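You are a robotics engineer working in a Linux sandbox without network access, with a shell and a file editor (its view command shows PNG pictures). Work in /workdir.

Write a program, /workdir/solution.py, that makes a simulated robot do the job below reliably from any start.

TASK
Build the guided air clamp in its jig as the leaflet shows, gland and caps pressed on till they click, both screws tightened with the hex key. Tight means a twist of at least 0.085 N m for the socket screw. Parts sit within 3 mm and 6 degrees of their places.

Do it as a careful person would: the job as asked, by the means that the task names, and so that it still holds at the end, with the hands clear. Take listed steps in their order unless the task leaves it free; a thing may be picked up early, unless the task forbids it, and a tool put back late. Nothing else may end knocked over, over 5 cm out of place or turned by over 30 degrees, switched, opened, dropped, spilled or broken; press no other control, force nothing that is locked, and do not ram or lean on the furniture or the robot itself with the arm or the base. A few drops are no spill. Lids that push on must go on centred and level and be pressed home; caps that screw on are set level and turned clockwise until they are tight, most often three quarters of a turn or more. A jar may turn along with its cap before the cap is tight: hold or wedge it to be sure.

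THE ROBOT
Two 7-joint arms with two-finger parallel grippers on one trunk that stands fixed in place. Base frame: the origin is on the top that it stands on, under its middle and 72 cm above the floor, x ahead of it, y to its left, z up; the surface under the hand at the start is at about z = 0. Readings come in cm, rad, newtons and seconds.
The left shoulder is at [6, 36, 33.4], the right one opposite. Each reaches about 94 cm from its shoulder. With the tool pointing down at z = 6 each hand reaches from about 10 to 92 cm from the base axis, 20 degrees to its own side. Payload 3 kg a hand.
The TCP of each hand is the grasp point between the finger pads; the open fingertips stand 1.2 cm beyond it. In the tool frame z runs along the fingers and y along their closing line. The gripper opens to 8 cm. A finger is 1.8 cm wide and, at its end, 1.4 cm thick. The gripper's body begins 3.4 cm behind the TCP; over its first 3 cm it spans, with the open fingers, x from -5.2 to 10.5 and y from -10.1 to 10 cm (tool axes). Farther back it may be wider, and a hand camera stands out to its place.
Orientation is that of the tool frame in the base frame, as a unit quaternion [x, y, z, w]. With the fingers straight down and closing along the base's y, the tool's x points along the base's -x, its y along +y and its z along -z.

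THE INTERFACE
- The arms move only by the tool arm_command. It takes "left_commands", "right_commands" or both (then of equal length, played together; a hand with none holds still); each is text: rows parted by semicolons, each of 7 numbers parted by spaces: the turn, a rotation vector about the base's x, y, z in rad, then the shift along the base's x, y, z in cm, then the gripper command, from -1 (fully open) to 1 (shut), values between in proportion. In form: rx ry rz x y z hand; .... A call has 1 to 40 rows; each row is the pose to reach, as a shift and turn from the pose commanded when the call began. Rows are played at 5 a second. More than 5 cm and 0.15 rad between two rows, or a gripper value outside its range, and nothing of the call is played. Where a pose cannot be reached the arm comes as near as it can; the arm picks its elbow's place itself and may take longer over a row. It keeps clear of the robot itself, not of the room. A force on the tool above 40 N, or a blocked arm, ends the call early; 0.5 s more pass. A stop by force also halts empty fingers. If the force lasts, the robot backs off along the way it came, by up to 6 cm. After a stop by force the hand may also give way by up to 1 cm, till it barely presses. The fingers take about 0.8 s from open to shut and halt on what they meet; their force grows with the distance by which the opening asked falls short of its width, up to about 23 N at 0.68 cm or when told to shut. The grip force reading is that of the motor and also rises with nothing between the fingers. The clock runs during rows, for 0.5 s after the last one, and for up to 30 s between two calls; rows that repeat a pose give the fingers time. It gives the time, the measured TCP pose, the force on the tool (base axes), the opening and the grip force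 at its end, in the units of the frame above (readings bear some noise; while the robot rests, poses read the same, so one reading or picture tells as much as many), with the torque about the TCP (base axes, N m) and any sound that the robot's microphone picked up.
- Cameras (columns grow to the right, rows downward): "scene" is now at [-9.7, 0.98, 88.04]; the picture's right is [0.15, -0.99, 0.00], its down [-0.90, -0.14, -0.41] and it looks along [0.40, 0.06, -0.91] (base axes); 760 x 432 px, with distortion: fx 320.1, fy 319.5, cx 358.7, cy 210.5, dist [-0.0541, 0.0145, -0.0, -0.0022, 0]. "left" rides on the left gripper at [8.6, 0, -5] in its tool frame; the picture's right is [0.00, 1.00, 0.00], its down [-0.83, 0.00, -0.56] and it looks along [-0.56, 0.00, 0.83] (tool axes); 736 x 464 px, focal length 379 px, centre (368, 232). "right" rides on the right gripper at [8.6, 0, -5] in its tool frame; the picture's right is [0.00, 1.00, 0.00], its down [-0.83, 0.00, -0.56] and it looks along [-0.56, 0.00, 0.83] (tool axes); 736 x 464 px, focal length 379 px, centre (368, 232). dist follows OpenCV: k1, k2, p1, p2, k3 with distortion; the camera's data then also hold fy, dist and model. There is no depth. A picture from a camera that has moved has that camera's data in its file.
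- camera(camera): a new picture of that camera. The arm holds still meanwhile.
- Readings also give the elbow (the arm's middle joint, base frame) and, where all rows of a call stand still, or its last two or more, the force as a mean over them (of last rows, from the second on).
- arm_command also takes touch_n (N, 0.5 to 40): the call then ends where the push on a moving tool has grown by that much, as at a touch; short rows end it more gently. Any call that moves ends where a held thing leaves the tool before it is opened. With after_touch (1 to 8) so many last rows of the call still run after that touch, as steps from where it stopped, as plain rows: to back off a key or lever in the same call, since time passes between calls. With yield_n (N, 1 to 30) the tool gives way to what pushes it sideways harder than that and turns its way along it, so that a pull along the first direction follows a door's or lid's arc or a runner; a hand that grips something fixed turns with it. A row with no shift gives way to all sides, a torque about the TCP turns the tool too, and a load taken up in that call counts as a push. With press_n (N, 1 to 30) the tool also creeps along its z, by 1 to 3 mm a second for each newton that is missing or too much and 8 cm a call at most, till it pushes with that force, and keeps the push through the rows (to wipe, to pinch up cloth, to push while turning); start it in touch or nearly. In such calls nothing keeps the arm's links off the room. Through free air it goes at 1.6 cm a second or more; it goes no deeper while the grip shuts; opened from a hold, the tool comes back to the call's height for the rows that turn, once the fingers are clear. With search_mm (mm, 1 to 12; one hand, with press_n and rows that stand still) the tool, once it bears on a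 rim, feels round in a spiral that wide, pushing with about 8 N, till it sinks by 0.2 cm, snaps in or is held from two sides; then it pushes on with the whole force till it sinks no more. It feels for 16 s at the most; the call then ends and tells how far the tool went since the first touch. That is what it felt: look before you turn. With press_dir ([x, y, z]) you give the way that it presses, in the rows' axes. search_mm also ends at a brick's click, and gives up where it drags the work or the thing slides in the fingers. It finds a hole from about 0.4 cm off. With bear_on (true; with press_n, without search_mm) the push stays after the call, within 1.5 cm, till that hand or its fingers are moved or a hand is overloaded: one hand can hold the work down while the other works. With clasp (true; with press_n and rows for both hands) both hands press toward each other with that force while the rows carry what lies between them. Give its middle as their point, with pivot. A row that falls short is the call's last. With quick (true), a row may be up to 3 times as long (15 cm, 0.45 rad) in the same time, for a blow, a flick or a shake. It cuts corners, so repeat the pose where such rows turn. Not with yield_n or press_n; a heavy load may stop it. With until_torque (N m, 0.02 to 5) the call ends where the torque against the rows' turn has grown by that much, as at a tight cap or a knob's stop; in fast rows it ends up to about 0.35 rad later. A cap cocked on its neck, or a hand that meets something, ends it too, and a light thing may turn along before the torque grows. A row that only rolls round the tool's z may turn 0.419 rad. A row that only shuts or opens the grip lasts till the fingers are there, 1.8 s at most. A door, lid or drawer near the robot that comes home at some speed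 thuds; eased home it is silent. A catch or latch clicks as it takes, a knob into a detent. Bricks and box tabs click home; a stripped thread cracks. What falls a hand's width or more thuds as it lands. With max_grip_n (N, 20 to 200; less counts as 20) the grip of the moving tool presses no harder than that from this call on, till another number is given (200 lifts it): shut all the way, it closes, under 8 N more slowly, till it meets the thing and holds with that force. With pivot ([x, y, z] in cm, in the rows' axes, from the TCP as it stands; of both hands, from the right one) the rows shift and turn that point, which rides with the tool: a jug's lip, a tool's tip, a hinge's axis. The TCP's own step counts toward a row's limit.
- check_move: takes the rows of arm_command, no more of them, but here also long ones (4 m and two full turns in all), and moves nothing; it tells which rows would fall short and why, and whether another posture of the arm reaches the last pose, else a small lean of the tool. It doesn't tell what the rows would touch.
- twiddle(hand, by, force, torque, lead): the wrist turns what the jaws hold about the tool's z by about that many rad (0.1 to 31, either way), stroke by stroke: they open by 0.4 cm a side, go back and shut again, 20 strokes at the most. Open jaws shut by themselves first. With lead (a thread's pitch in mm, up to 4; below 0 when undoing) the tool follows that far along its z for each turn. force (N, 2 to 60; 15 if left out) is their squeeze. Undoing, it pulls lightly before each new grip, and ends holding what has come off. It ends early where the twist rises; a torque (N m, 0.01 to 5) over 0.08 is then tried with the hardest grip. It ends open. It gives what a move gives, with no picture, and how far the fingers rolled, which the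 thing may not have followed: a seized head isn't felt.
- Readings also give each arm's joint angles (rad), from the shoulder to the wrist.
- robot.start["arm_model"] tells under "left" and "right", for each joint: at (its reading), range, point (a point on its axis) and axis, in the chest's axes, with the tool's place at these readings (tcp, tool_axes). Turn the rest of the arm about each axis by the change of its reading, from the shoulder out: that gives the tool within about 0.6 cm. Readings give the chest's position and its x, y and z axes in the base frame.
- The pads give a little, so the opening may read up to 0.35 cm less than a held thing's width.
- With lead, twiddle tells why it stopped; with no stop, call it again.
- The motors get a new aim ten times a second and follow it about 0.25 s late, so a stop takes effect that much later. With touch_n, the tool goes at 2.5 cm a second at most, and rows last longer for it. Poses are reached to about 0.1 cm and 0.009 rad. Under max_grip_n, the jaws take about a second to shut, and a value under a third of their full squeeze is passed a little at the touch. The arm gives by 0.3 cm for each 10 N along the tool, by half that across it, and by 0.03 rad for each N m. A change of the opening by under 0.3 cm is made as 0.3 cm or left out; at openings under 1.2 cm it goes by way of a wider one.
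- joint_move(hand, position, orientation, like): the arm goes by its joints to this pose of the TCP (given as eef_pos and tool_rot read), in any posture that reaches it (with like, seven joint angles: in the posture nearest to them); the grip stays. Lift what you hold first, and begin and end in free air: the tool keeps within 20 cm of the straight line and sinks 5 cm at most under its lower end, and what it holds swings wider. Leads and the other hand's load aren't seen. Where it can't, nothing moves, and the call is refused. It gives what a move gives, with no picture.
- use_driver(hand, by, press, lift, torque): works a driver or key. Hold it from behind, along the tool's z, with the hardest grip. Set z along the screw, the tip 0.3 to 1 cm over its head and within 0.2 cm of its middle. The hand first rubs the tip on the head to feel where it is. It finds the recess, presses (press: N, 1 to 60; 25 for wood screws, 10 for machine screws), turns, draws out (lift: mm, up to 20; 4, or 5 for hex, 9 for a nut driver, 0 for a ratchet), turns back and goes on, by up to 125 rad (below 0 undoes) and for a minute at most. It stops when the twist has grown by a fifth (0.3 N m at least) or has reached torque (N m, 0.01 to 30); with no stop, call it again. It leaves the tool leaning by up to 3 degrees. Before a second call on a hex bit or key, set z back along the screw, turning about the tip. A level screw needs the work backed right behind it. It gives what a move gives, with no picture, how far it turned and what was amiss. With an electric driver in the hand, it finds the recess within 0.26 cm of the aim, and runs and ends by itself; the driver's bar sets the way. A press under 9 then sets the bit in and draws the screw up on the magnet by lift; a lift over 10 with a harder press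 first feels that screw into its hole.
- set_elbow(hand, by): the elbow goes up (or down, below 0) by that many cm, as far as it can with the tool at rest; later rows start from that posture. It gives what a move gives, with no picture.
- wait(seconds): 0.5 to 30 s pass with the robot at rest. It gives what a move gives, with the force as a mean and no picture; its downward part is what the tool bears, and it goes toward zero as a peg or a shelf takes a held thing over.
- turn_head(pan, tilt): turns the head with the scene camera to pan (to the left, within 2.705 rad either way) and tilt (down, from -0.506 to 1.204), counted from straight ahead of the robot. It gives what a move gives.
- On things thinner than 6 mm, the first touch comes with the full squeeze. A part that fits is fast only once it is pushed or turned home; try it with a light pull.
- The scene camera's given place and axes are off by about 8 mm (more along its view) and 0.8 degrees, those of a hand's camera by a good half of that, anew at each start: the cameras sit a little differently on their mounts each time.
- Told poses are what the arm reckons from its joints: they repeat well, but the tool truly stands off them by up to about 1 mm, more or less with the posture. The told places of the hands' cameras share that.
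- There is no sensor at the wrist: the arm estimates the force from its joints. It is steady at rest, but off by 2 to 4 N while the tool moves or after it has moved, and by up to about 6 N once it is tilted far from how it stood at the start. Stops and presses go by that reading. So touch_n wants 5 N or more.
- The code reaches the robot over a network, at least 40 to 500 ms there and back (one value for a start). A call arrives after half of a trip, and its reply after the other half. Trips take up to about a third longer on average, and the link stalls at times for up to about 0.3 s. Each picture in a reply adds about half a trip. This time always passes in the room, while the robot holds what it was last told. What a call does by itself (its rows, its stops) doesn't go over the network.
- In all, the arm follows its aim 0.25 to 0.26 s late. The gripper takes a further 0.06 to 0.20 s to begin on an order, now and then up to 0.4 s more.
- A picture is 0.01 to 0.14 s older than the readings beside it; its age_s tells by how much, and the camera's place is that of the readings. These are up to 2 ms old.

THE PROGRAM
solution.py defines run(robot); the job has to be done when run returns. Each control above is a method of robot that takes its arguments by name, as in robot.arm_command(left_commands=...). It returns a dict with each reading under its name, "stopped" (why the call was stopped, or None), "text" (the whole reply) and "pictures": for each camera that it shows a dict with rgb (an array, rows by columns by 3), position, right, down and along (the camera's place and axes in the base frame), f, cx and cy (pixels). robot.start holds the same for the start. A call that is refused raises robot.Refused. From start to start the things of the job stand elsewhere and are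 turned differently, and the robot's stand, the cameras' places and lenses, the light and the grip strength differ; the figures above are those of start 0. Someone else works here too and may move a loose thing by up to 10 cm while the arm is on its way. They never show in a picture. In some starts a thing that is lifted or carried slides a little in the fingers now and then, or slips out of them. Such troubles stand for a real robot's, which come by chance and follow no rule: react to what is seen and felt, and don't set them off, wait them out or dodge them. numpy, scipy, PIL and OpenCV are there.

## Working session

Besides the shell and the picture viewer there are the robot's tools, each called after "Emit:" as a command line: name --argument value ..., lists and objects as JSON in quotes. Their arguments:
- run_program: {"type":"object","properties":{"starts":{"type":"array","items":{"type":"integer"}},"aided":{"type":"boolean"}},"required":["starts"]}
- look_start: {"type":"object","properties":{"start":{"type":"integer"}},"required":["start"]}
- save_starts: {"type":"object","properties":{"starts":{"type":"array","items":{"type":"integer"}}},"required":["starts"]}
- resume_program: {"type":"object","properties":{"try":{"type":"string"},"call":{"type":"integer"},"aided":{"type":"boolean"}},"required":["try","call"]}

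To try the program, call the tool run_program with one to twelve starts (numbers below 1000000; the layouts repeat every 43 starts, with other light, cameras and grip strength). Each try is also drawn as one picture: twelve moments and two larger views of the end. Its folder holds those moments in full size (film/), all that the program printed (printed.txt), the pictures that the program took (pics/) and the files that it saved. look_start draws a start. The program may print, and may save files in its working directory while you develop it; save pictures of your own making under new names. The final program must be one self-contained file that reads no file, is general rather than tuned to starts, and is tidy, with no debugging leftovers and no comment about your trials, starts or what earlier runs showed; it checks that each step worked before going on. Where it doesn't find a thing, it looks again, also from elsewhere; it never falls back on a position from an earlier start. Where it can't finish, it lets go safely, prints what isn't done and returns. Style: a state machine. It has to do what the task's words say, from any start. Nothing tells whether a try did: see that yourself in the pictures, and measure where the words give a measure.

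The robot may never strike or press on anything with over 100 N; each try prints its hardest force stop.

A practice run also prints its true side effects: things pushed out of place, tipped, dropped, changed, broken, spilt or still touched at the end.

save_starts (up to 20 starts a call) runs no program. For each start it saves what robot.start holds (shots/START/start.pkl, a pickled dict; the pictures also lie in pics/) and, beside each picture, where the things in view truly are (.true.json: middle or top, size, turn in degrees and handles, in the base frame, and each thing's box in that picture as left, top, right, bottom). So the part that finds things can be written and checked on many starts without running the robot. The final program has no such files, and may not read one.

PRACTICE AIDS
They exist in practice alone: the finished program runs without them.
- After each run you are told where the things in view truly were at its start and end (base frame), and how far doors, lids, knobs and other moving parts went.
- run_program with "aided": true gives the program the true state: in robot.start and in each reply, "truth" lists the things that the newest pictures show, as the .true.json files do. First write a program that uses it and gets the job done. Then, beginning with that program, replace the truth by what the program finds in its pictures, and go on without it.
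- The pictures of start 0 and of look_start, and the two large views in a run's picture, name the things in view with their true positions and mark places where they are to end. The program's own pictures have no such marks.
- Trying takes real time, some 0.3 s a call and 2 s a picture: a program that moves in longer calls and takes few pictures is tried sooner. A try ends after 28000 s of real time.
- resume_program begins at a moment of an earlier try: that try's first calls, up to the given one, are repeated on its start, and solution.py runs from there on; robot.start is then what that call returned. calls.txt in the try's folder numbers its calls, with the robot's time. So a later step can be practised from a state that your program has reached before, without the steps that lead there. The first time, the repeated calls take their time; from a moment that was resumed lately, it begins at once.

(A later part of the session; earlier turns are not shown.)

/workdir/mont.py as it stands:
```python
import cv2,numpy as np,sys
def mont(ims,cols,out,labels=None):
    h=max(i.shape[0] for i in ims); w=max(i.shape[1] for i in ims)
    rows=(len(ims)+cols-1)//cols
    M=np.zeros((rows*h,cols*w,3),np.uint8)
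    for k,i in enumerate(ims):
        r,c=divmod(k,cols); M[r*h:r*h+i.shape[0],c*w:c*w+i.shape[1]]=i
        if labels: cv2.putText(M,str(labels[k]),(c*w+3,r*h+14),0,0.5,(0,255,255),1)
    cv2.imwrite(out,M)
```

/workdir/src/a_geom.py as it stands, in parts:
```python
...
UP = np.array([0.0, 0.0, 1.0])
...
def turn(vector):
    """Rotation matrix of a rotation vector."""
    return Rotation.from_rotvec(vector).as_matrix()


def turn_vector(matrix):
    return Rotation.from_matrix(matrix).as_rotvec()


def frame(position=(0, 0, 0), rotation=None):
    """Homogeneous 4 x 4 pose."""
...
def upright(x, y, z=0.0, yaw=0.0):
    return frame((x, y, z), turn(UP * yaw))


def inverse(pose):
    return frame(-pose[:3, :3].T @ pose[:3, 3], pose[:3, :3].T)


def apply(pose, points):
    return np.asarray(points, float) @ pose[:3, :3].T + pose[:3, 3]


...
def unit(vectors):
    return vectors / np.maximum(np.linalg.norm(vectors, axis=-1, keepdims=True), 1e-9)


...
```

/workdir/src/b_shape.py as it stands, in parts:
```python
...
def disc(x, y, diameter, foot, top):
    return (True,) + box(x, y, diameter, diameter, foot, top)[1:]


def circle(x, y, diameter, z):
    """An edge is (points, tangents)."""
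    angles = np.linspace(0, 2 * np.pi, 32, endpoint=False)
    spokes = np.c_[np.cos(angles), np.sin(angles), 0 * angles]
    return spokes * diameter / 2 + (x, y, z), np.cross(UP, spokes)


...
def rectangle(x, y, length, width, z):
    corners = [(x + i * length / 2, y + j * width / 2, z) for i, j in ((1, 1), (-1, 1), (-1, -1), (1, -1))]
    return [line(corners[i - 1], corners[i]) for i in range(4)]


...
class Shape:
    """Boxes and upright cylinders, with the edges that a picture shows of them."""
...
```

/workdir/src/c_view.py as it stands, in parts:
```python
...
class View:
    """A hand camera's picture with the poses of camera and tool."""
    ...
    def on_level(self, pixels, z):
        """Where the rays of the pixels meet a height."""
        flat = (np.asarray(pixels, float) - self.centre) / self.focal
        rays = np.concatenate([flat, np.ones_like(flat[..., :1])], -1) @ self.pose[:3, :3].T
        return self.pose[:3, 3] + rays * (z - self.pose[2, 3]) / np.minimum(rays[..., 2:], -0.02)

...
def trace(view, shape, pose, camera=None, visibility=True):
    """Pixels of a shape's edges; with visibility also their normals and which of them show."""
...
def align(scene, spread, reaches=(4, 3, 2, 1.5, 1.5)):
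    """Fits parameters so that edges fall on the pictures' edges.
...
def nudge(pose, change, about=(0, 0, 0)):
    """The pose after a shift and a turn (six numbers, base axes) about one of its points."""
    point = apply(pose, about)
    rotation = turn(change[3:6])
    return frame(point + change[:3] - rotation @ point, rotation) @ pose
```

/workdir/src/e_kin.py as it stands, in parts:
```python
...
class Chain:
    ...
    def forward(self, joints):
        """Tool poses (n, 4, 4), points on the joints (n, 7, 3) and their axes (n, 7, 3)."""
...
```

View /workdir/v/a.png

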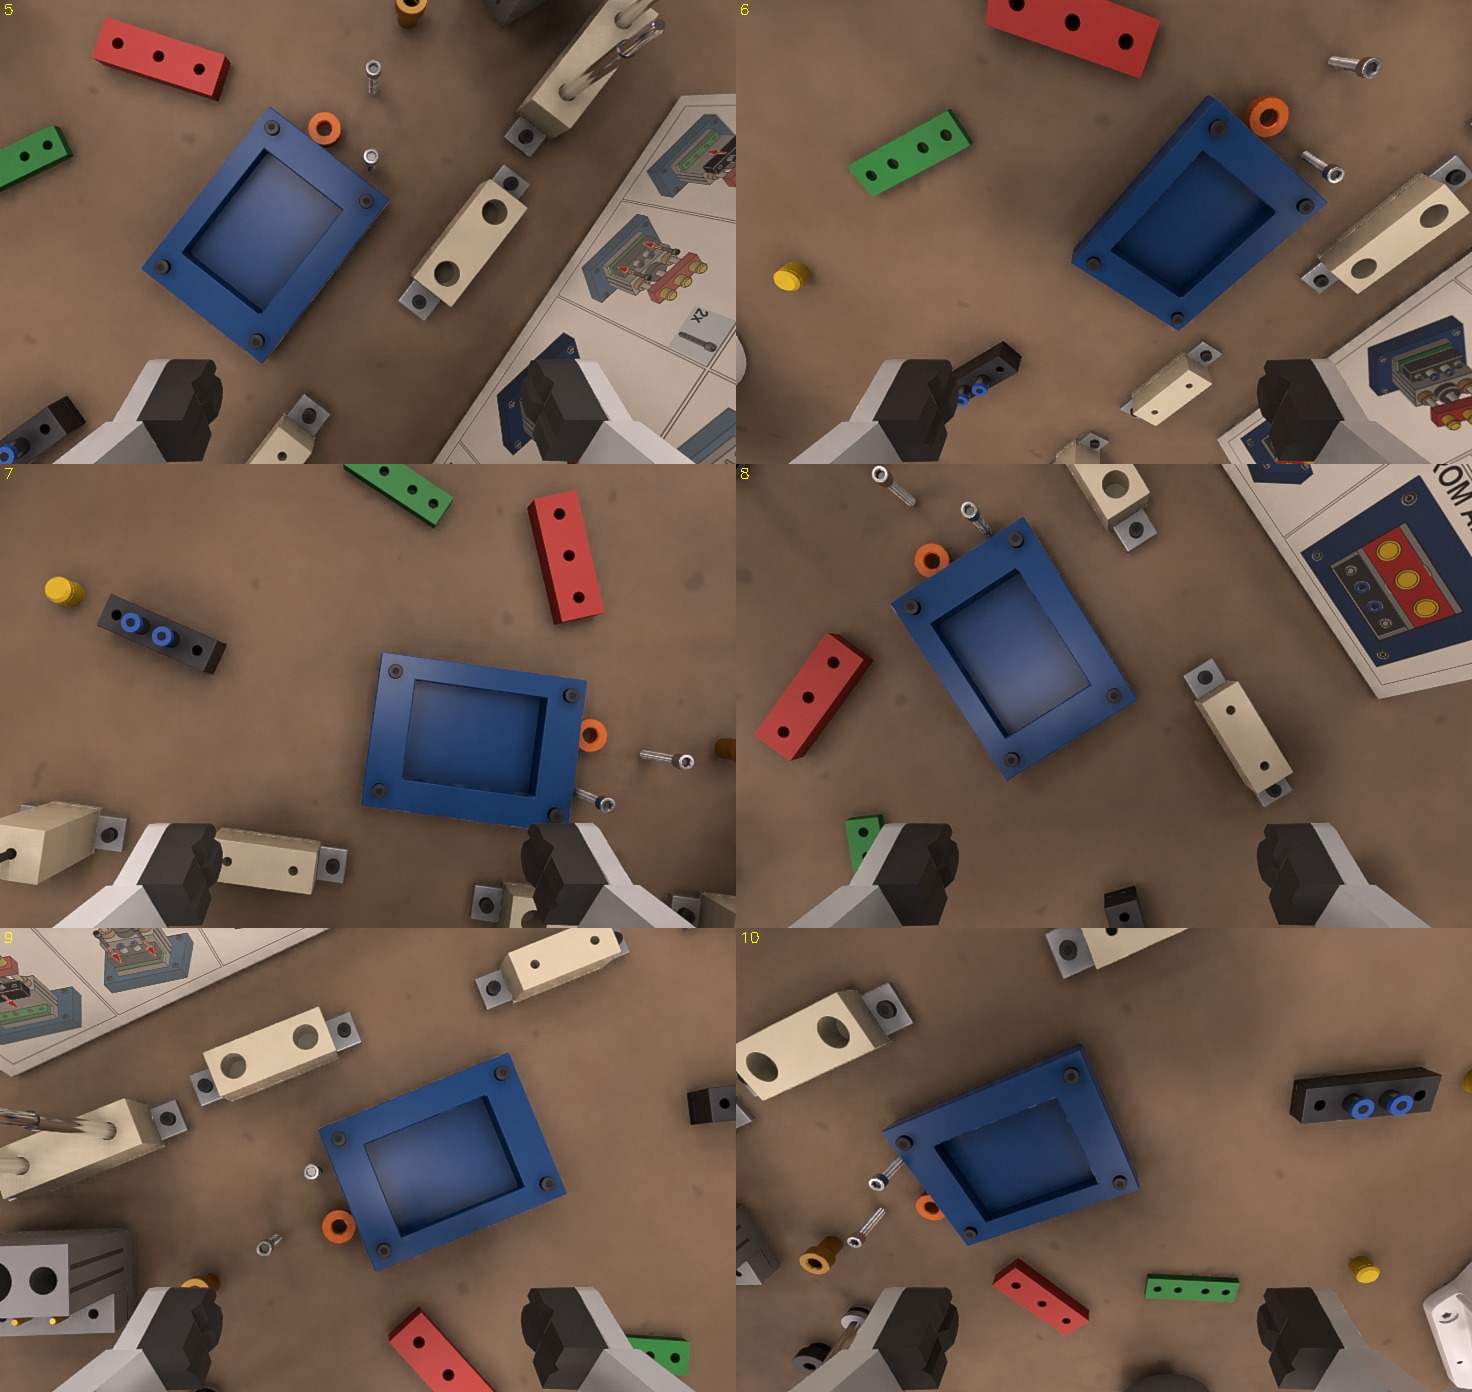

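```bash
cd /workdir; cat > src/d_parts.py <<'EOF'


# ------------------------------------------------------------------- parts
# Sizes are in cm. A part's frame has its origin under its middle and x along its length.

CAMERA = frame((8.62, 0, -5.01), turn(turn_vector([[0, -0.8269, -0.5624], [1, 0, 0], [0, -0.5624, 0.8269]])))


def holes(places, y, diameter, z):
    return [circle(x, y, diameter, z) for x in places]


def rack(length, width, height, places, bore):
    feet = [box(side * (length / 2 + 1), 0, 2, 2.2, 0, 0.3) for side in (-1, 1)]
    return Shape([box(0, 0, length, width, 0, height)] + feet, holes(places, 0, bore, height))


SHAPES = {
    "jig": Shape([disc(i * 5.91, j * 4, 0.97, 1.97, 2.35) for i in (-1, 1) for j in (-1, 1)],
                 rectangle(0, 0, 13.93, 10.33, 1.97) + rectangle(0, -0.3, 9.01, 6.79, 1.97),
                 [box(i * 5.75, 0, 2.45, 10.35, 0, 1.97) for i in (-1, 1)]
                 + [box(0, 4.14, 13.95, 2.07, 0, 1.97), box(0, -4.44, 13.95, 1.47, 0, 1.97), box(0, 0, 13.95, 10.35, 0, 0.8)]),
    "body": Shape([box(0, 1.3, 8.8, 4, 0, 6), box(0, -2, 8.8, 2.6, 0, 2.1)]
                  + [disc(x, -2, 0.57, 2.1, 2.95) for x in (-1.2, 1.2)],
                  holes([0], 1.3, 2.48, 6) + holes([-3, 3], 1.3, 1.58, 6) + holes([-3, 3], -2, 0.68, 2.1)),
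    "piston": Shape([disc(0, 0, 2.42, 0, 1.3), disc(0, 0, 1, 1.3, 8.2), disc(0, 0, 0.68, 8.2, 10.4)]),
    "ring": Shape([disc(0, 0, 2.3, 0, 0.95)], holes([0], 0, 1.1, 0.95)),
    "gland": Shape([disc(0, 0, 3.3, 0.9, 1.8), disc(0, 0, 2.4, 0, 0.9)], holes([0], 0, 1.16, 1.8)),
    "bush": Shape([disc(0, 0, 2.13, 1.6, 2.5), disc(0, 0, 1.48, 0, 1.6)], holes([0], 0, 1.2, 2.5)),
    "rod": Shape([disc(0, 0, 1, 0, 8.2), disc(0, 0, 0.68, 8.2, 10.4)]),
    "plate": Shape([box(0, 0, 8.8, 3, 0, 1.2)], holes([-3, 0, 3], 0, 0.82, 1.2)),
    "cap": Shape([disc(0, 0, 1.8, 0, 1.27)], holes([0], 0, 1.44, 1.5), [disc(0, 0, 1.4, 1.27, 1.5)]),
    "seal": Shape([box(0, 0, 7.97, 2.36, 0, 0.66)], holes([-3, -1.2, 1.2, 3], 0, 0.7, 0.66)),
    "block": Shape([box(0, 0, 8, 2.4, 0, 1.8)] + [disc(x, 0, 1.25, 1.8, 3) for x in (-1.1, 1.1)],
                   holes([-3, 3], 0, 0.7, 1.8)),
    "screw": Shape([disc(0, 0, 1, 3.2, 3.8), disc(0, 0, 0.6, 0, 3.2)]),
}
EOF
cat > meas.py <<'EOF'
import pickle,glob,json,time
import numpy as np
np.set_printoptions(precision=3,suppress=True,linewidth=170)
for f in ('a_geom','b_shape','c_view','d_parts'): exec(open(f'src/{f}.py').read())
from mont import mont
def snap(run,i): return pickle.load(open(f'runs/{run}/snap{i:03d}.pkl','rb'))
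def load(run,i,mount=np.eye(4)):
    d=snap(run,i); return View(d['pic'],mount,d.get('w',8))
def draw(item,zoom=3,pad=15):
    v,sh,pose,cam=item
    px,n,shown=trace(*item)
    lo=np.maximum(px.min(0)-pad,0).astype(int); hi=np.minimum(px.max(0)+pad,v.size).astype(int)
    if (hi<=lo).any(): return np.zeros((5,5,3),np.uint8)
    im=cv2.resize(np.ascontiguousarray(v.rgb[lo[1]:hi[1],lo[0]:hi[0],::-1]).astype(np.uint8),None,fx=zoom,fy=zoom,interpolation=cv2.INTER_CUBIC)
    for p in px[shown]: cv2.circle(im,tuple(np.round((p-lo+0.5)*zoom-0.5).astype(int)),1,(255,0,255),-1)
    return im
def cam_of(v,c): return v.told@frame(c[:3],turn(c[3:6]))
def truth(s):
    T={}
    for f in glob.glob(f'shots/{s%43}/pics/*.true.json'):
        for t in json.load(open(f))['things']: T[(t['name'],tuple(t['centre']))]=t
    return list(T.values())
def jig_of(s):
    rods=[t['centre'] for t in truth(s) if t['name']=='guide rod']
    return upright(rods[0][0]-10,max(r[1] for r in rods)-25.5,0,-np.pi/2)
EOF
cat > t.py <<'EOF'
exec(open('meas.py').read())
cal={}
for s in (0,3,8,9,13,16,17,36,41):
    run=f'010_start{s}'; J=jig_of(s)
    for side,ids in (('left',range(5,11)),('right',range(15,21))):
        views=[load(run,i) for i in ids]
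        t=time.time()
        def scene(p): return [(v,SHAPES['jig'],nudge(J,np.r_[p[6:9],0,0,p[9]]),cam_of(v,p)) for v in views]
        p,share,n=align(scene,[.5]*3+[.01]*3+[.3,.3,.05,.01],(16,12,8,6,4,3,2,2,1.5,1.5))
        print(s,side,p,round(share,2),n,round(time.time()-t,1))
        cal[s,side]=p
pickle.dump(cal,open('cal10.pkl','wb'))
EOF
python t.py
```

```text
0 left [-0.112 -0.116  0.114  0.003  0.003 -0.001  0.016  0.021 -0.044 -0.001] 1.0 2070 0.3
0 right [-0.111 -0.213  0.132  0.005 -0.005  0.006  0.036  0.042  0.031  0.001] 0.99 2120 0.3
3 left [-0.166 -0.105 -0.507 -0.003  0.004 -0.004  0.003 -0.03  -0.043 -0.001] 1.0 2035 0.3
3 right [-0.269  0.14   0.071 -0.002 -0.002  0.002 -0.046 -0.068 -0.048  0.002] 0.98 2106 0.3
8 left [-0.177  0.206  0.163 -0.007 -0.002  0.007 -0.036 -0.003 -0.057 -0.001] 0.99 2030 0.3
8 right [ 0.287 -0.182 -0.322  0.001  0.004 -0.004 -0.016 -0.012 -0.056 -0.001] 0.98 2105 0.3
9 left [ 0.255  0.34   0.036 -0.002 -0.002  0.002 -0.002 -0.072 -0.057 -0.   ] 0.99 2031 0.3
9 right [-0.265 -0.302 -0.917 -0.007  0.001  0.005  0.027 -0.05  -0.075  0.002] 0.99 2109 0.3
13 left [-0.091  0.302  0.619  0.004 -0.01  -0.008  0.017 -0.006 -0.056  0.   ] 0.98 2106 0.3
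13 right [-0.334 -0.033 -0.207 -0.012  0.003  0.001 -0.059 -0.085 -0.005 -0.004] 0.99 2111 0.3
16 left [ 0.559  0.057  0.236  0.002 -0.003 -0.003  0.048  0.007  0.015  0.   ] 0.99 2103 0.3
16 right [-0.391 -0.585 -0.009 -0.005  0.002 -0.004 -0.01   0.026 -0.031  0.001] 0.99 2108 0.3
17 left [ 0.176  0.487 -0.108  0.     0.005 -0.01  -0.057  0.028 -0.008 -0.   ] 0.99 2114 0.3
17 right [-0.042 -0.056  0.549 -0.     0.004  0.006 -0.072  0.018 -0.012  0.   ] 0.99 2074 0.3
36 left [ 0.31  -0.005 -0.945 -0.005 -0.001  0.003  0.004  0.032 -0.029 -0.   ] 0.99 2103 0.3
36 right [-0.081 -0.121 -0.82   0.001  0.005  0.001 -0.022  0.011  0.006 -0.   ] 0.99 2127 0.3
41 left [-0.13   0.226  0.08  -0.009  0.002  0.002  0.048  0.036  0.057 -0.001] 0.99 2031 0.3
41 right [ 0.157 -0.006 -0.187 -0.     0.009 -0.006 -0.021 -0.072 -0.051 -0.   ] 0.99 2104 0.3
```

```bash
cd /workdir; cat > t.py <<'EOF'
exec(open('meas.py').read())
cal=pickle.load(open('cal10.pkl','rb'))
def V(s,ids):
    o=[]
    for i in ids:
        d=snap(f'010_start{s}',i); c=cal[s,d['side']]
        o.append(load(f'010_start{s}',i,frame(c[:3],turn(c[3:6]))))
    return o
def tri(s,obs):
    A=[];b=[]
    for i,px in obs:
        v=V(s,[i])[0]; o=v.pose[:3,3]; d=unit(v.on_level(px,0)-o); M=np.eye(3)-np.outer(d,d); A.append(M); b.append(M@o)
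    return np.linalg.lstsq(np.vstack(A),np.concatenate(b),rcond=None)[0]
print('bush rack hole',tri(0,[(5,(494,211)),(6,(1434-736,215)),(9,(233,1066-928))]))
print('bush rack hole',tri(0,[(5,(447,273)),(6,(1363-736,271)),(9,(305,1037-928))]))
print('bush rack bolt',tri(0,[(5,(419,301)),(6,(1321-736,280)),(9,(344,1030-928))]))
print('screw rack hole',tri(0,[(8,(1230-736,710-464)),(6,(1189-736,386)),(9,(535,964-928))]))
print('screw rack hole',tri(0,[(8,(1264-736,766-464)),(6,(1155-736,412)),(9,(595,940-928))]))
print('screw rack bolt',tri(0,[(8,(1205-736,677-464)),(6,(1206-736,356)),(9,(492,988-928))]))
print('rod rack hole',tri(0,[(5,(568,92)),(9,(107,1131-928))]))
print('rod rack bolt',tri(0,[(5,(526,135)),(9,(168,1119-928))]))
print('key bolt',tri(0,[(7,(109,834-464)),(11,(278,1137-928))]))
print('key hole',tri(0,[(7,(5,855-464)),(12,(1347-736,1135-928)),(14,(822-736,1707-1392))]))
EOF
python t.py
```

```text
bush rack hole [45.202 10.649  2.063]
bush rack hole [45.157  5.372  2.313]
bush rack bolt [45.209  2.735  0.602]
screw rack hole [ 43.959 -10.746   2.216]
screw rack hole [ 43.963 -15.12    2.207]
screw rack bolt [44.025 -8.26   0.658]
rod rack hole [44.141 19.755  2.556]
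rod rack bolt [44.005 16.682  0.571]
key bolt [ 44.038 -24.052   0.653]
key hole [ 44.059 -26.883   5.29 ]
```

```bash
cd /workdir; cat >> t.py <<'EOF'
ims=[]
def fit(name,views,pose,fn,D0,show=(0,),zoom=3,yaw=0.01):
    D0=np.array(D0,float)
    def scene(p):
        sh=fn(*(D0+p[3:])); 
        return [(v,sh,nudge(pose,np.r_[p[:2],0,0,0,p[2]]),v.pose) for i,v in enumerate(views)]
    p,share,n=align(scene,[.1,.1,yaw]+[.3]*len(D0),(8,6,4,3,2,2)+(1.5,)*6)
    print(name,pose[:2,3]+p[:2],p[2],round(share,2),'\n   ',D0+p[3:])
    sc=scene(p)
    for i in show: ims.append(draw(sc[i],zoom,8))
def rk(L,W,H,x,d,fl,fw,fh):
    return Shape([box(0,0,L,W,0,H)]+[box(s*(L/2+fl/2),0,fl,fw,0,fh) for s in (-1,1)],holes([-x,x],0,d,H))
ids=[1,2,4,5,6,7,8,9,10,11,12,13,14,15,16,17,18,19,20]
vs=V(0,ids); k=lambda *a:[ids.index(i) for i in a]
fit('bush',vs,upright(45.2,8,0,-np.pi/2),rk,[8.4,3,2.2,2.6,1.6,2,2,.3],k(5,6))
fit('screw',vs,upright(44,-13,0,-np.pi/2),rk,[7.2,2.6,2.2,2.2,.7,2,2,.3],k(8,6))
fit('rod',vs,upright(44,22.5,0,-np.pi/2),rk,[9.6,3,2.6,3,1.1,2,2,.3],k(5,9))
fit('key',vs,upright(44,-27,0,-np.pi/2),lambda L,W,H,fl,fw,fh:rk(L,W,H,0,.6,fl,fw,fh),[3.4,3.2,5.3,2,2,.3],k(7,14),)
fit('keyh',vs,upright(44,-27,0.4,-np.pi/2),lambda L,W,z,H,d:Shape([box(0,0,L,W,z,H),disc(0,0,d,5,z)]),[6.4,2,12.4,14.2,.5],k(11,17,18,19),)
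mont(ims,4,'v/a.png')
EOF
python t.py | tail -10
```

```text
bush [45.212  8.018] -0.0007283767335474666 0.87 
    [8.38  3.169 2.231 2.601 1.691 1.949 2.339 0.43 ]
screw [ 44.044 -12.966] 0.0008384308351415849 0.89 
    [7.181 2.777 2.159 2.198 0.576 1.98  2.347 0.413]
rod [44.018 22.498] 0.0011650883341245612 0.84 
    [9.569 3.168 2.972 2.993 1.218 1.94  2.362 0.462]
key [ 44.034 -26.972] -0.0020304395729340225 0.87 
    [3.584 3.192 4.964 1.981 2.363 0.401]
keyh [ 43.99  -26.975] -0.0003483056389961656 0.84 
    [ 6.31   1.92  12.309 14.009  0.467]
```

View /workdir/v/a.png

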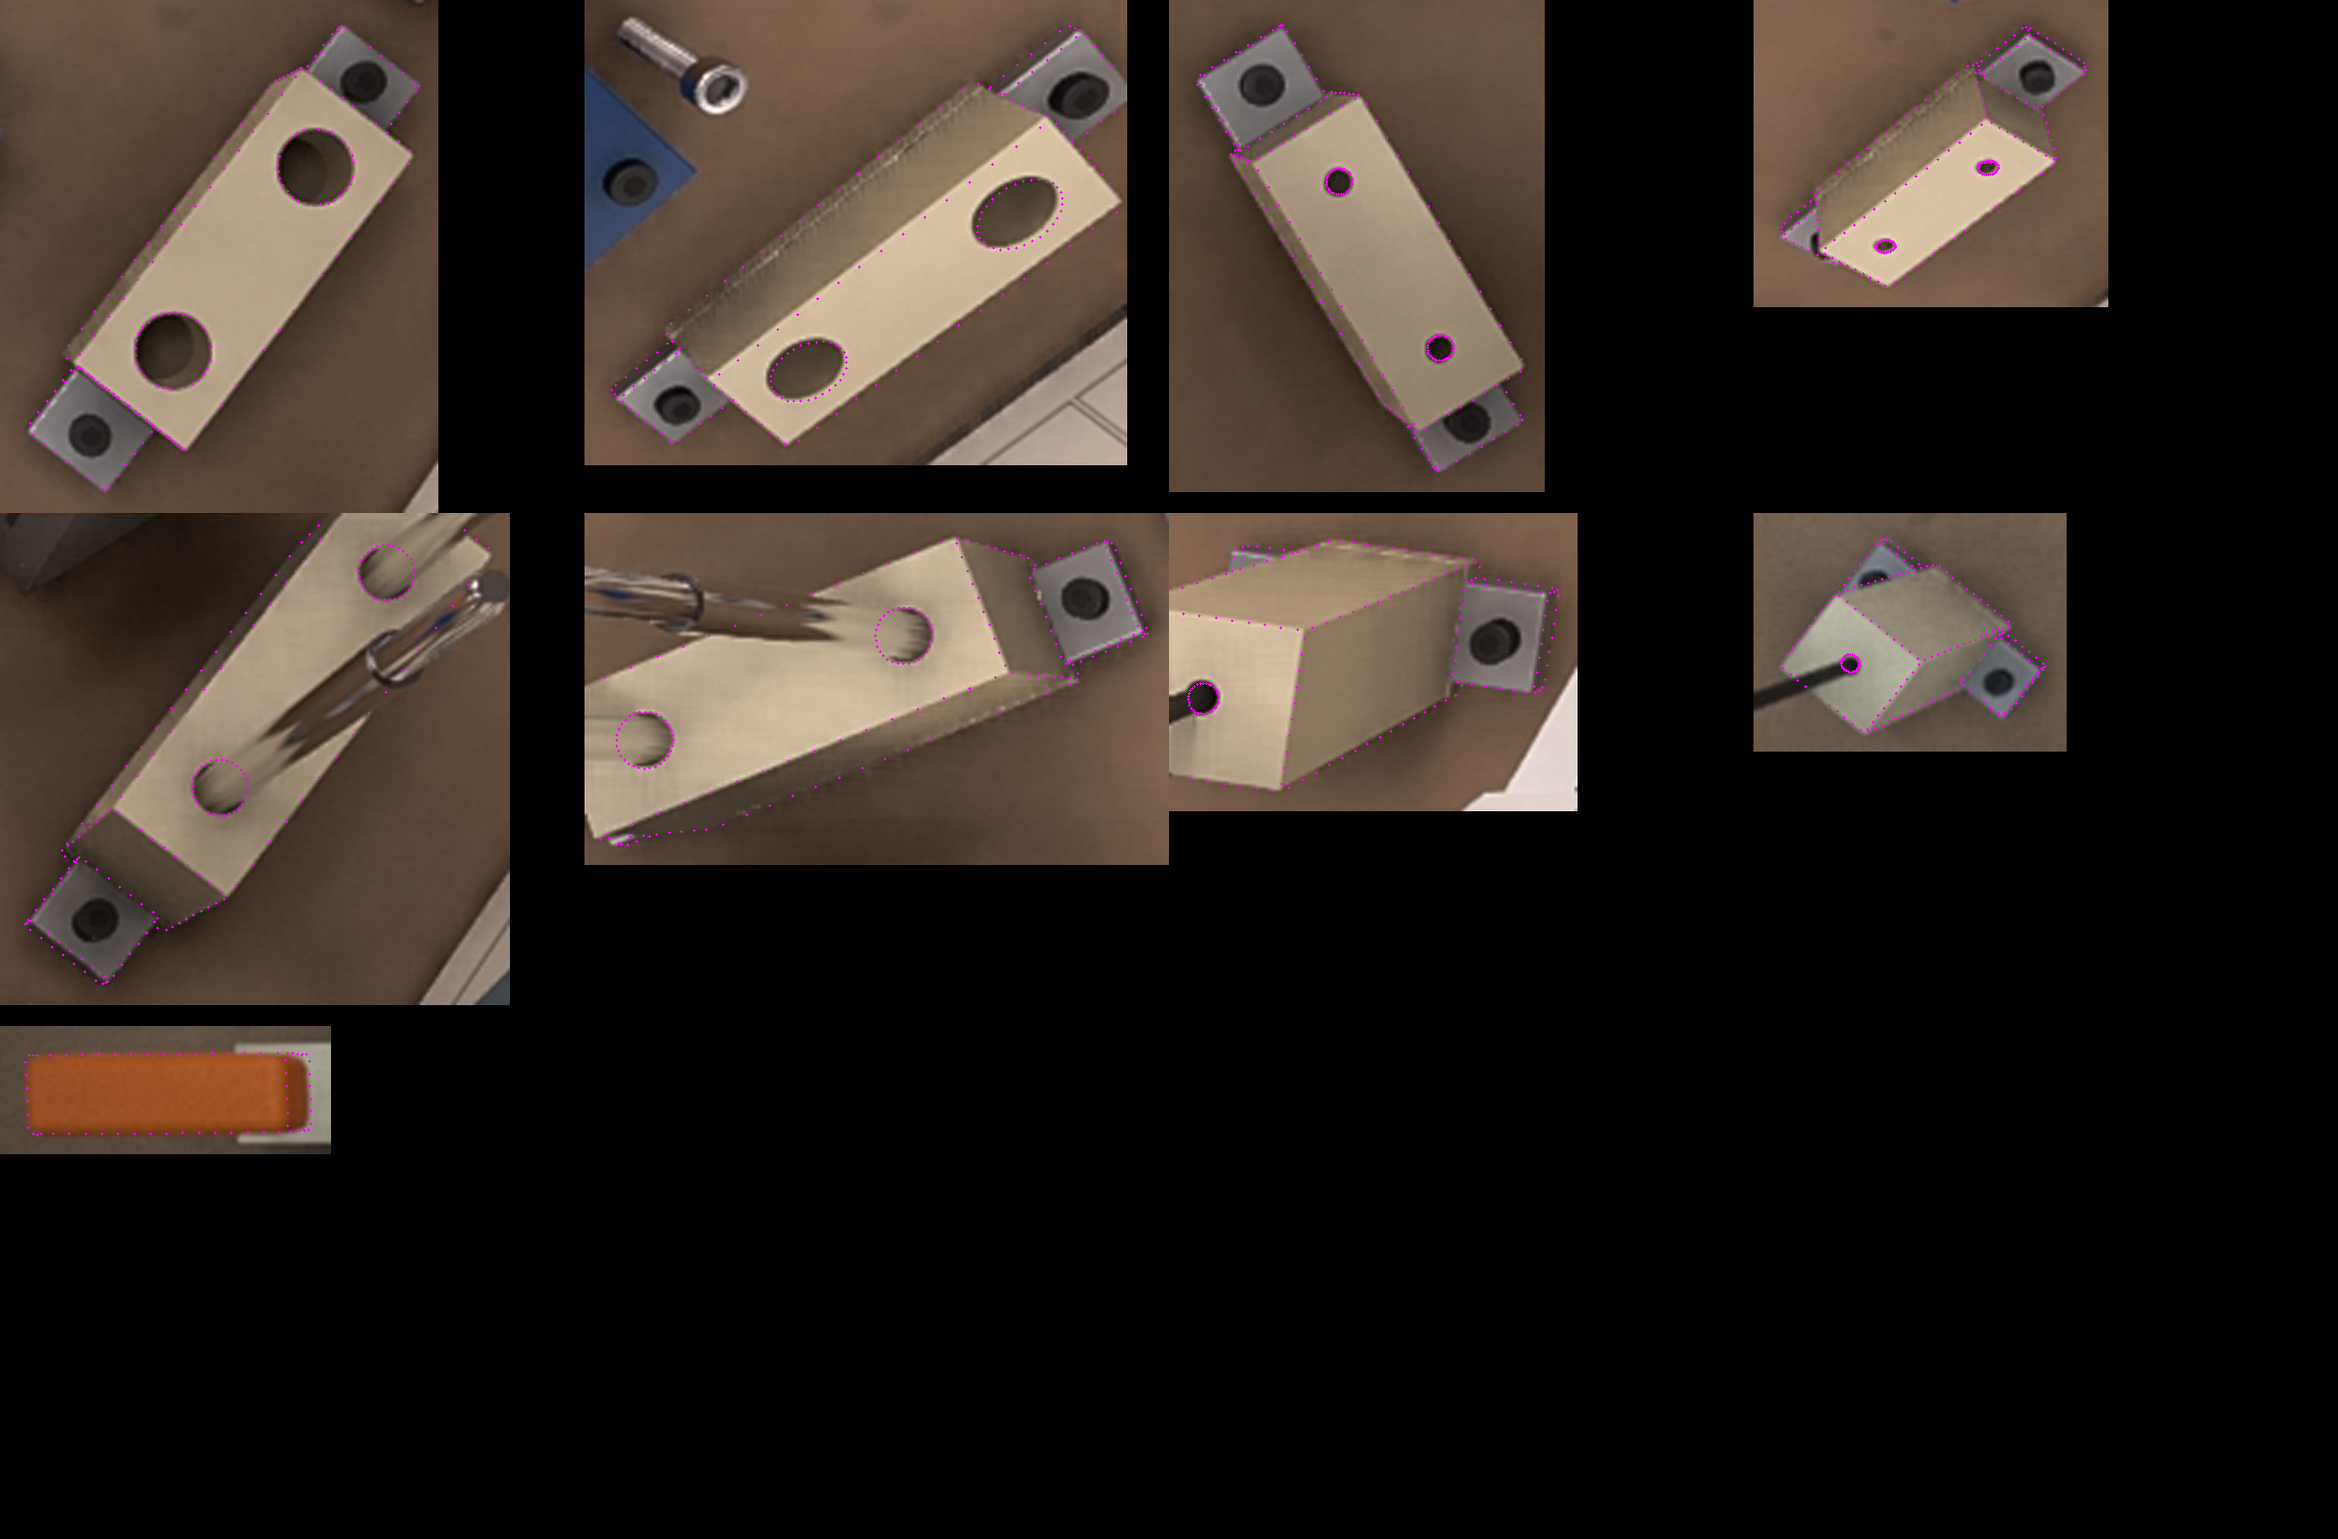

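```bash
cd /workdir; python - <<'EOF'
exec(open('meas.py').read())
st=pickle.load(open('shots/0/start.pkl','rb'))
print(st.keys())
m=st['arm_model']['left']
for k in m: print(k,np.array(m[k]))
T={}
for i in range(1,21):
    for t in snap('010_start0',i)['truth']: T[(t['name'],tuple(t['centre']))]=t
for k in T:
    if 'screw' in k[0] or 'rack' in k[0]: print(T[k])
EOF
cat runs/010_start0/calls.txt | head -12; ls -la --time-style=full-iso runs/010_start0/calls.txt runs/010_start41/calls.txt runs/010_start0/solution.py; tail -5 runs/010_start0/calls.txt
```

```text
dict_keys(['stopped', 'text', 'clock', 'left_eef_pos', 'left_tool_rot', 'left_force', 'left_ft_torque', 'left_gripper_width', 'left_grasp_force', 'left_joint angles', 'left_elbow', 'right_eef_pos', 'right_tool_rot', 'right_force', 'right_ft_torque', 'right_gripper_width', 'right_grasp_force', 'right_joint angles', 'right_elbow', 'chest position', 'chest axes', 'head pan, tilt', 'pictures', 'arm_model'])
at [ 0.122 -0.41   0.079  2.448  0.035  1.102  0.179]
range [[-2.862  2.862]
 [-1.728  1.728]
 [-2.862  2.862]
 [ 0.105  3.037]
 [-2.862  2.862]
 [-0.576  3.124]
 [-3.648  2.077]]
point [[ 6.   36.    0.  ]
 [ 6.   36.    0.  ]
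 [-6.5  37.54 28.99]
 [ 0.91 35.97 32.26]
 [38.23 28.91 22.28]
 [38.23 28.91 22.28]
 [46.89 27.34 11.58]]
axis [[ 0.     0.    -1.   ]
 [ 0.122  0.993  0.   ]
 [ 0.396 -0.049 -0.917]
 [ 0.194  0.981  0.032]
 [-0.878  0.159  0.452]
 [ 0.178  0.984  0.   ]
 [-0.     0.     1.   ]]
slides [False False False False False False False]
tcp [46.9  27.34  1.58]
tool_axes [[-1. -0. -0.]
 [-0.  1. -0.]
 [ 0. -0. -1.]]
{'name': 'socket screw', 'centre': [33.3, 12.7, 1.9], 'size': [1.0, 1.0, 3.8], 'yaw': 156.0, 'tilt': 0, 'foot_top_z': [0.0, 3.8]}
{'name': 'socket screw', 'centre': [36.6, 8.2, 1.9], 'size': [1.0, 1.0, 3.8], 'yaw': 146.0, 'tilt': 0, 'foot_top_z': [0.0, 3.8]}
1 1.1 s arm_command
2 2.2 s arm_command
3 6.3 s joint_move
4 8.2 s joint_move
5 8.4 s camera
6 10.5 s joint_move
7 10.7 s camera
8 12.8 s joint_move
9 13.1 s camera
10 16.8 s joint_move
11 17.0 s camera
12 19.6 s joint_move
-rw-r--r-- 1 agent agent  897 1970-01-01 00:00:00.000000000 +0000 runs/010_start0/calls.txt
-rw-r--r-- 1 agent agent 8275 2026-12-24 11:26:48.086192733 +0000 runs/010_start0/solution.py
-rw-r--r-- 1 agent agent  899 1970-01-01 00:00:00.000000000 +0000 runs/010_start41/calls.txt
43 68.1 s camera
44 71.3 s joint_move
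45 71.5 s camera
46 73.4 s arm_command
47 78.9 s joint_move
```

```bash
cd /workdir; python - <<'EOF'
s=open('src/d_parts.py').read()
s=s.replace('''2, 2.2, 0, 0.3)''','''2, 2.36, 0, 0.4)''')
s=s.replace('''    "screw": Shape([disc(0, 0, 1, 3.2, 3.8), disc(0, 0, 0.6, 0, 3.2)]),
''','''    "screw": Shape([disc(0, 0, 1, 3.2, 3.8), disc(0, 0, 0.58, 0, 3.2)]),
    "key": Shape([box(0, 0, 6.32, 1.92, 12.3, 14.05), disc(0, 0, 0.48, 0, 12.3)]),
    "rod rack": rack(9.58, 3.18, 2.98, [-3, 3], 1.2),
    "bush rack": rack(8.38, 3.18, 2.3, [-2.6, 2.6], 1.69),
    "screw rack": rack(7.18, 2.78, 2.18, [-2.2, 2.2], 0.6),
    "key holder": rack(3.58, 3.18, 4.98, [0], 0.6),
    "leaflet": Shape([], [], [box(0, 0, 42.5, 20 - 19.3 * step / 8, 0, 26.6 * (step + 1) / 8) for step in range(8)]),
    "mast": Shape([], [], [disc(0, 0, 9.6, 0, 5), box(1, 0, 12.4, 7, 0, 11), box(-5, 0, 13, 8, 0, 90)]),
    "arm base": Shape([], [], [disc(0, 0, 15, 0, 14), box(-4.5, 0, 15, 20, 0, 3), disc(0, 0, 16, 0, 45)]),
''')
open('src/d_parts.py','w').write(s)
EOF
cat > src/f_room.py <<'EOF'


# --------------------------------------------------------- room and grasps

class Thing:
    def __init__(self, kind, pose):
        self.kind, self.pose, self.shape = kind, pose, SHAPES[kind]
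        self.fitted = False

    @property
    def middle(self):
        return apply(self.pose, UP * self.shape.height / 2)

    def distance(self, points):
        """Distance of points from the thing; the space under an upright thing counts as part of it."""
        local = apply(inverse(self.pose), points)
        result = np.full(len(points), np.inf)
        for is_round, centre, half in self.shape.solids:
            gaps = np.abs(local - centre) - half
            if self.pose[2, 2] > 0.9:
                gaps[:, 2] = local[:, 2] - centre[2] - half[2]
            if is_round:
                gaps = np.c_[np.hypot(*(local - centre)[:, :2].T) - half[0], gaps[:, 2]]
            result = np.minimum(result, np.linalg.norm(np.maximum(gaps, 0), axis=1) + np.minimum(gaps.max(1), 0))
        return result


def clearance(balls, things, reach=1.0):
    """Least gap, up to reach, between each set of balls (n, m, 4) and the things."""
    flat = balls.reshape(-1, 4)
    gaps = np.full(len(flat), float(reach))
    low, high = flat[:, :3] - flat[:, 3:] - reach, flat[:, :3] + flat[:, 3:] + reach
    for thing in things:
        corners = apply(thing.pose, np.vstack(thing.shape.corners))
        (left, front, _), (right, back, top) = corners.min(0), corners.max(0)
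        near = np.flatnonzero(low[:, 2] < top)
        near = near[(low[near, 0] < right) & (high[near, 0] > left) & (low[near, 1] < back) & (high[near, 1] > front)]
        if len(near):
            gaps[near] = np.minimum(gaps[near], thing.distance(flat[near, :3]) - flat[near, 3])
    return gaps.reshape(balls.shape[:2]).min(1)


def cover(solids, spacing, radius):
    """Balls (x, y, z, radius) on the surfaces of the solids' boxes."""
    points = []
    for _, centre, half in solids:
        grid = np.stack(np.meshgrid(*[np.linspace(-1, 1, int(np.ceil(2 * size / spacing)) + 1) for size in half]), -1)
        points.append(centre + half * grid[np.abs(grid).max(-1) == 1])
    points = np.vstack(points)
    return np.c_[points, np.full(len(points), radius)]


def carried(poses, balls):
    """Balls that ride with each of the poses."""
    centres = balls[:, :3] @ poses[:, :3, :3].transpose(0, 2, 1) + poses[:, None, :3, 3]
    return np.concatenate([centres, np.broadcast_to(balls[:, 3:], centres.shape[:2] + (1,))], 2)


HAND = np.vstack([cover([box(0, 0, 4, 20.4, -8, -3.4), box(-4, 0, 2.4, 3.2, -7.9, -4.5),
                         box(8.8, 0, 3.6, 2.6, -8, -4.85), box(5, 0, 4, 2, -10, -7)], 1.2, 0.45),
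                  [(0, y, -9.5, 3.2) for y in np.linspace(-8, 8, 7)]])


def link_balls(chain, joints):
    """Balls round the wrist and the forearm in each posture."""
    tools, points, axes = chain.forward(joints)
    wrist = carried(tools, np.array([(0, 0, -15, 6), (0, -4, -13, 5), (0, 0, -21, 7)]))
    elbow, bend, across = points[:, 3], points[:, 5], axes[:, 5]
    centres = [bend, bend + 6 * across, bend - 6 * across] + [bend + (elbow - bend) * k for k in (0.25, 0.5, 0.75)]
    radii = np.broadcast_to(np.array([7.5, 7, 7, 10.5, 10, 9])[:, None], (len(tools), 6, 1))
    return np.concatenate([wrist, np.concatenate([np.stack(centres, 1), radii], 2)], 1)
EOF
```

```text
(no output)
```

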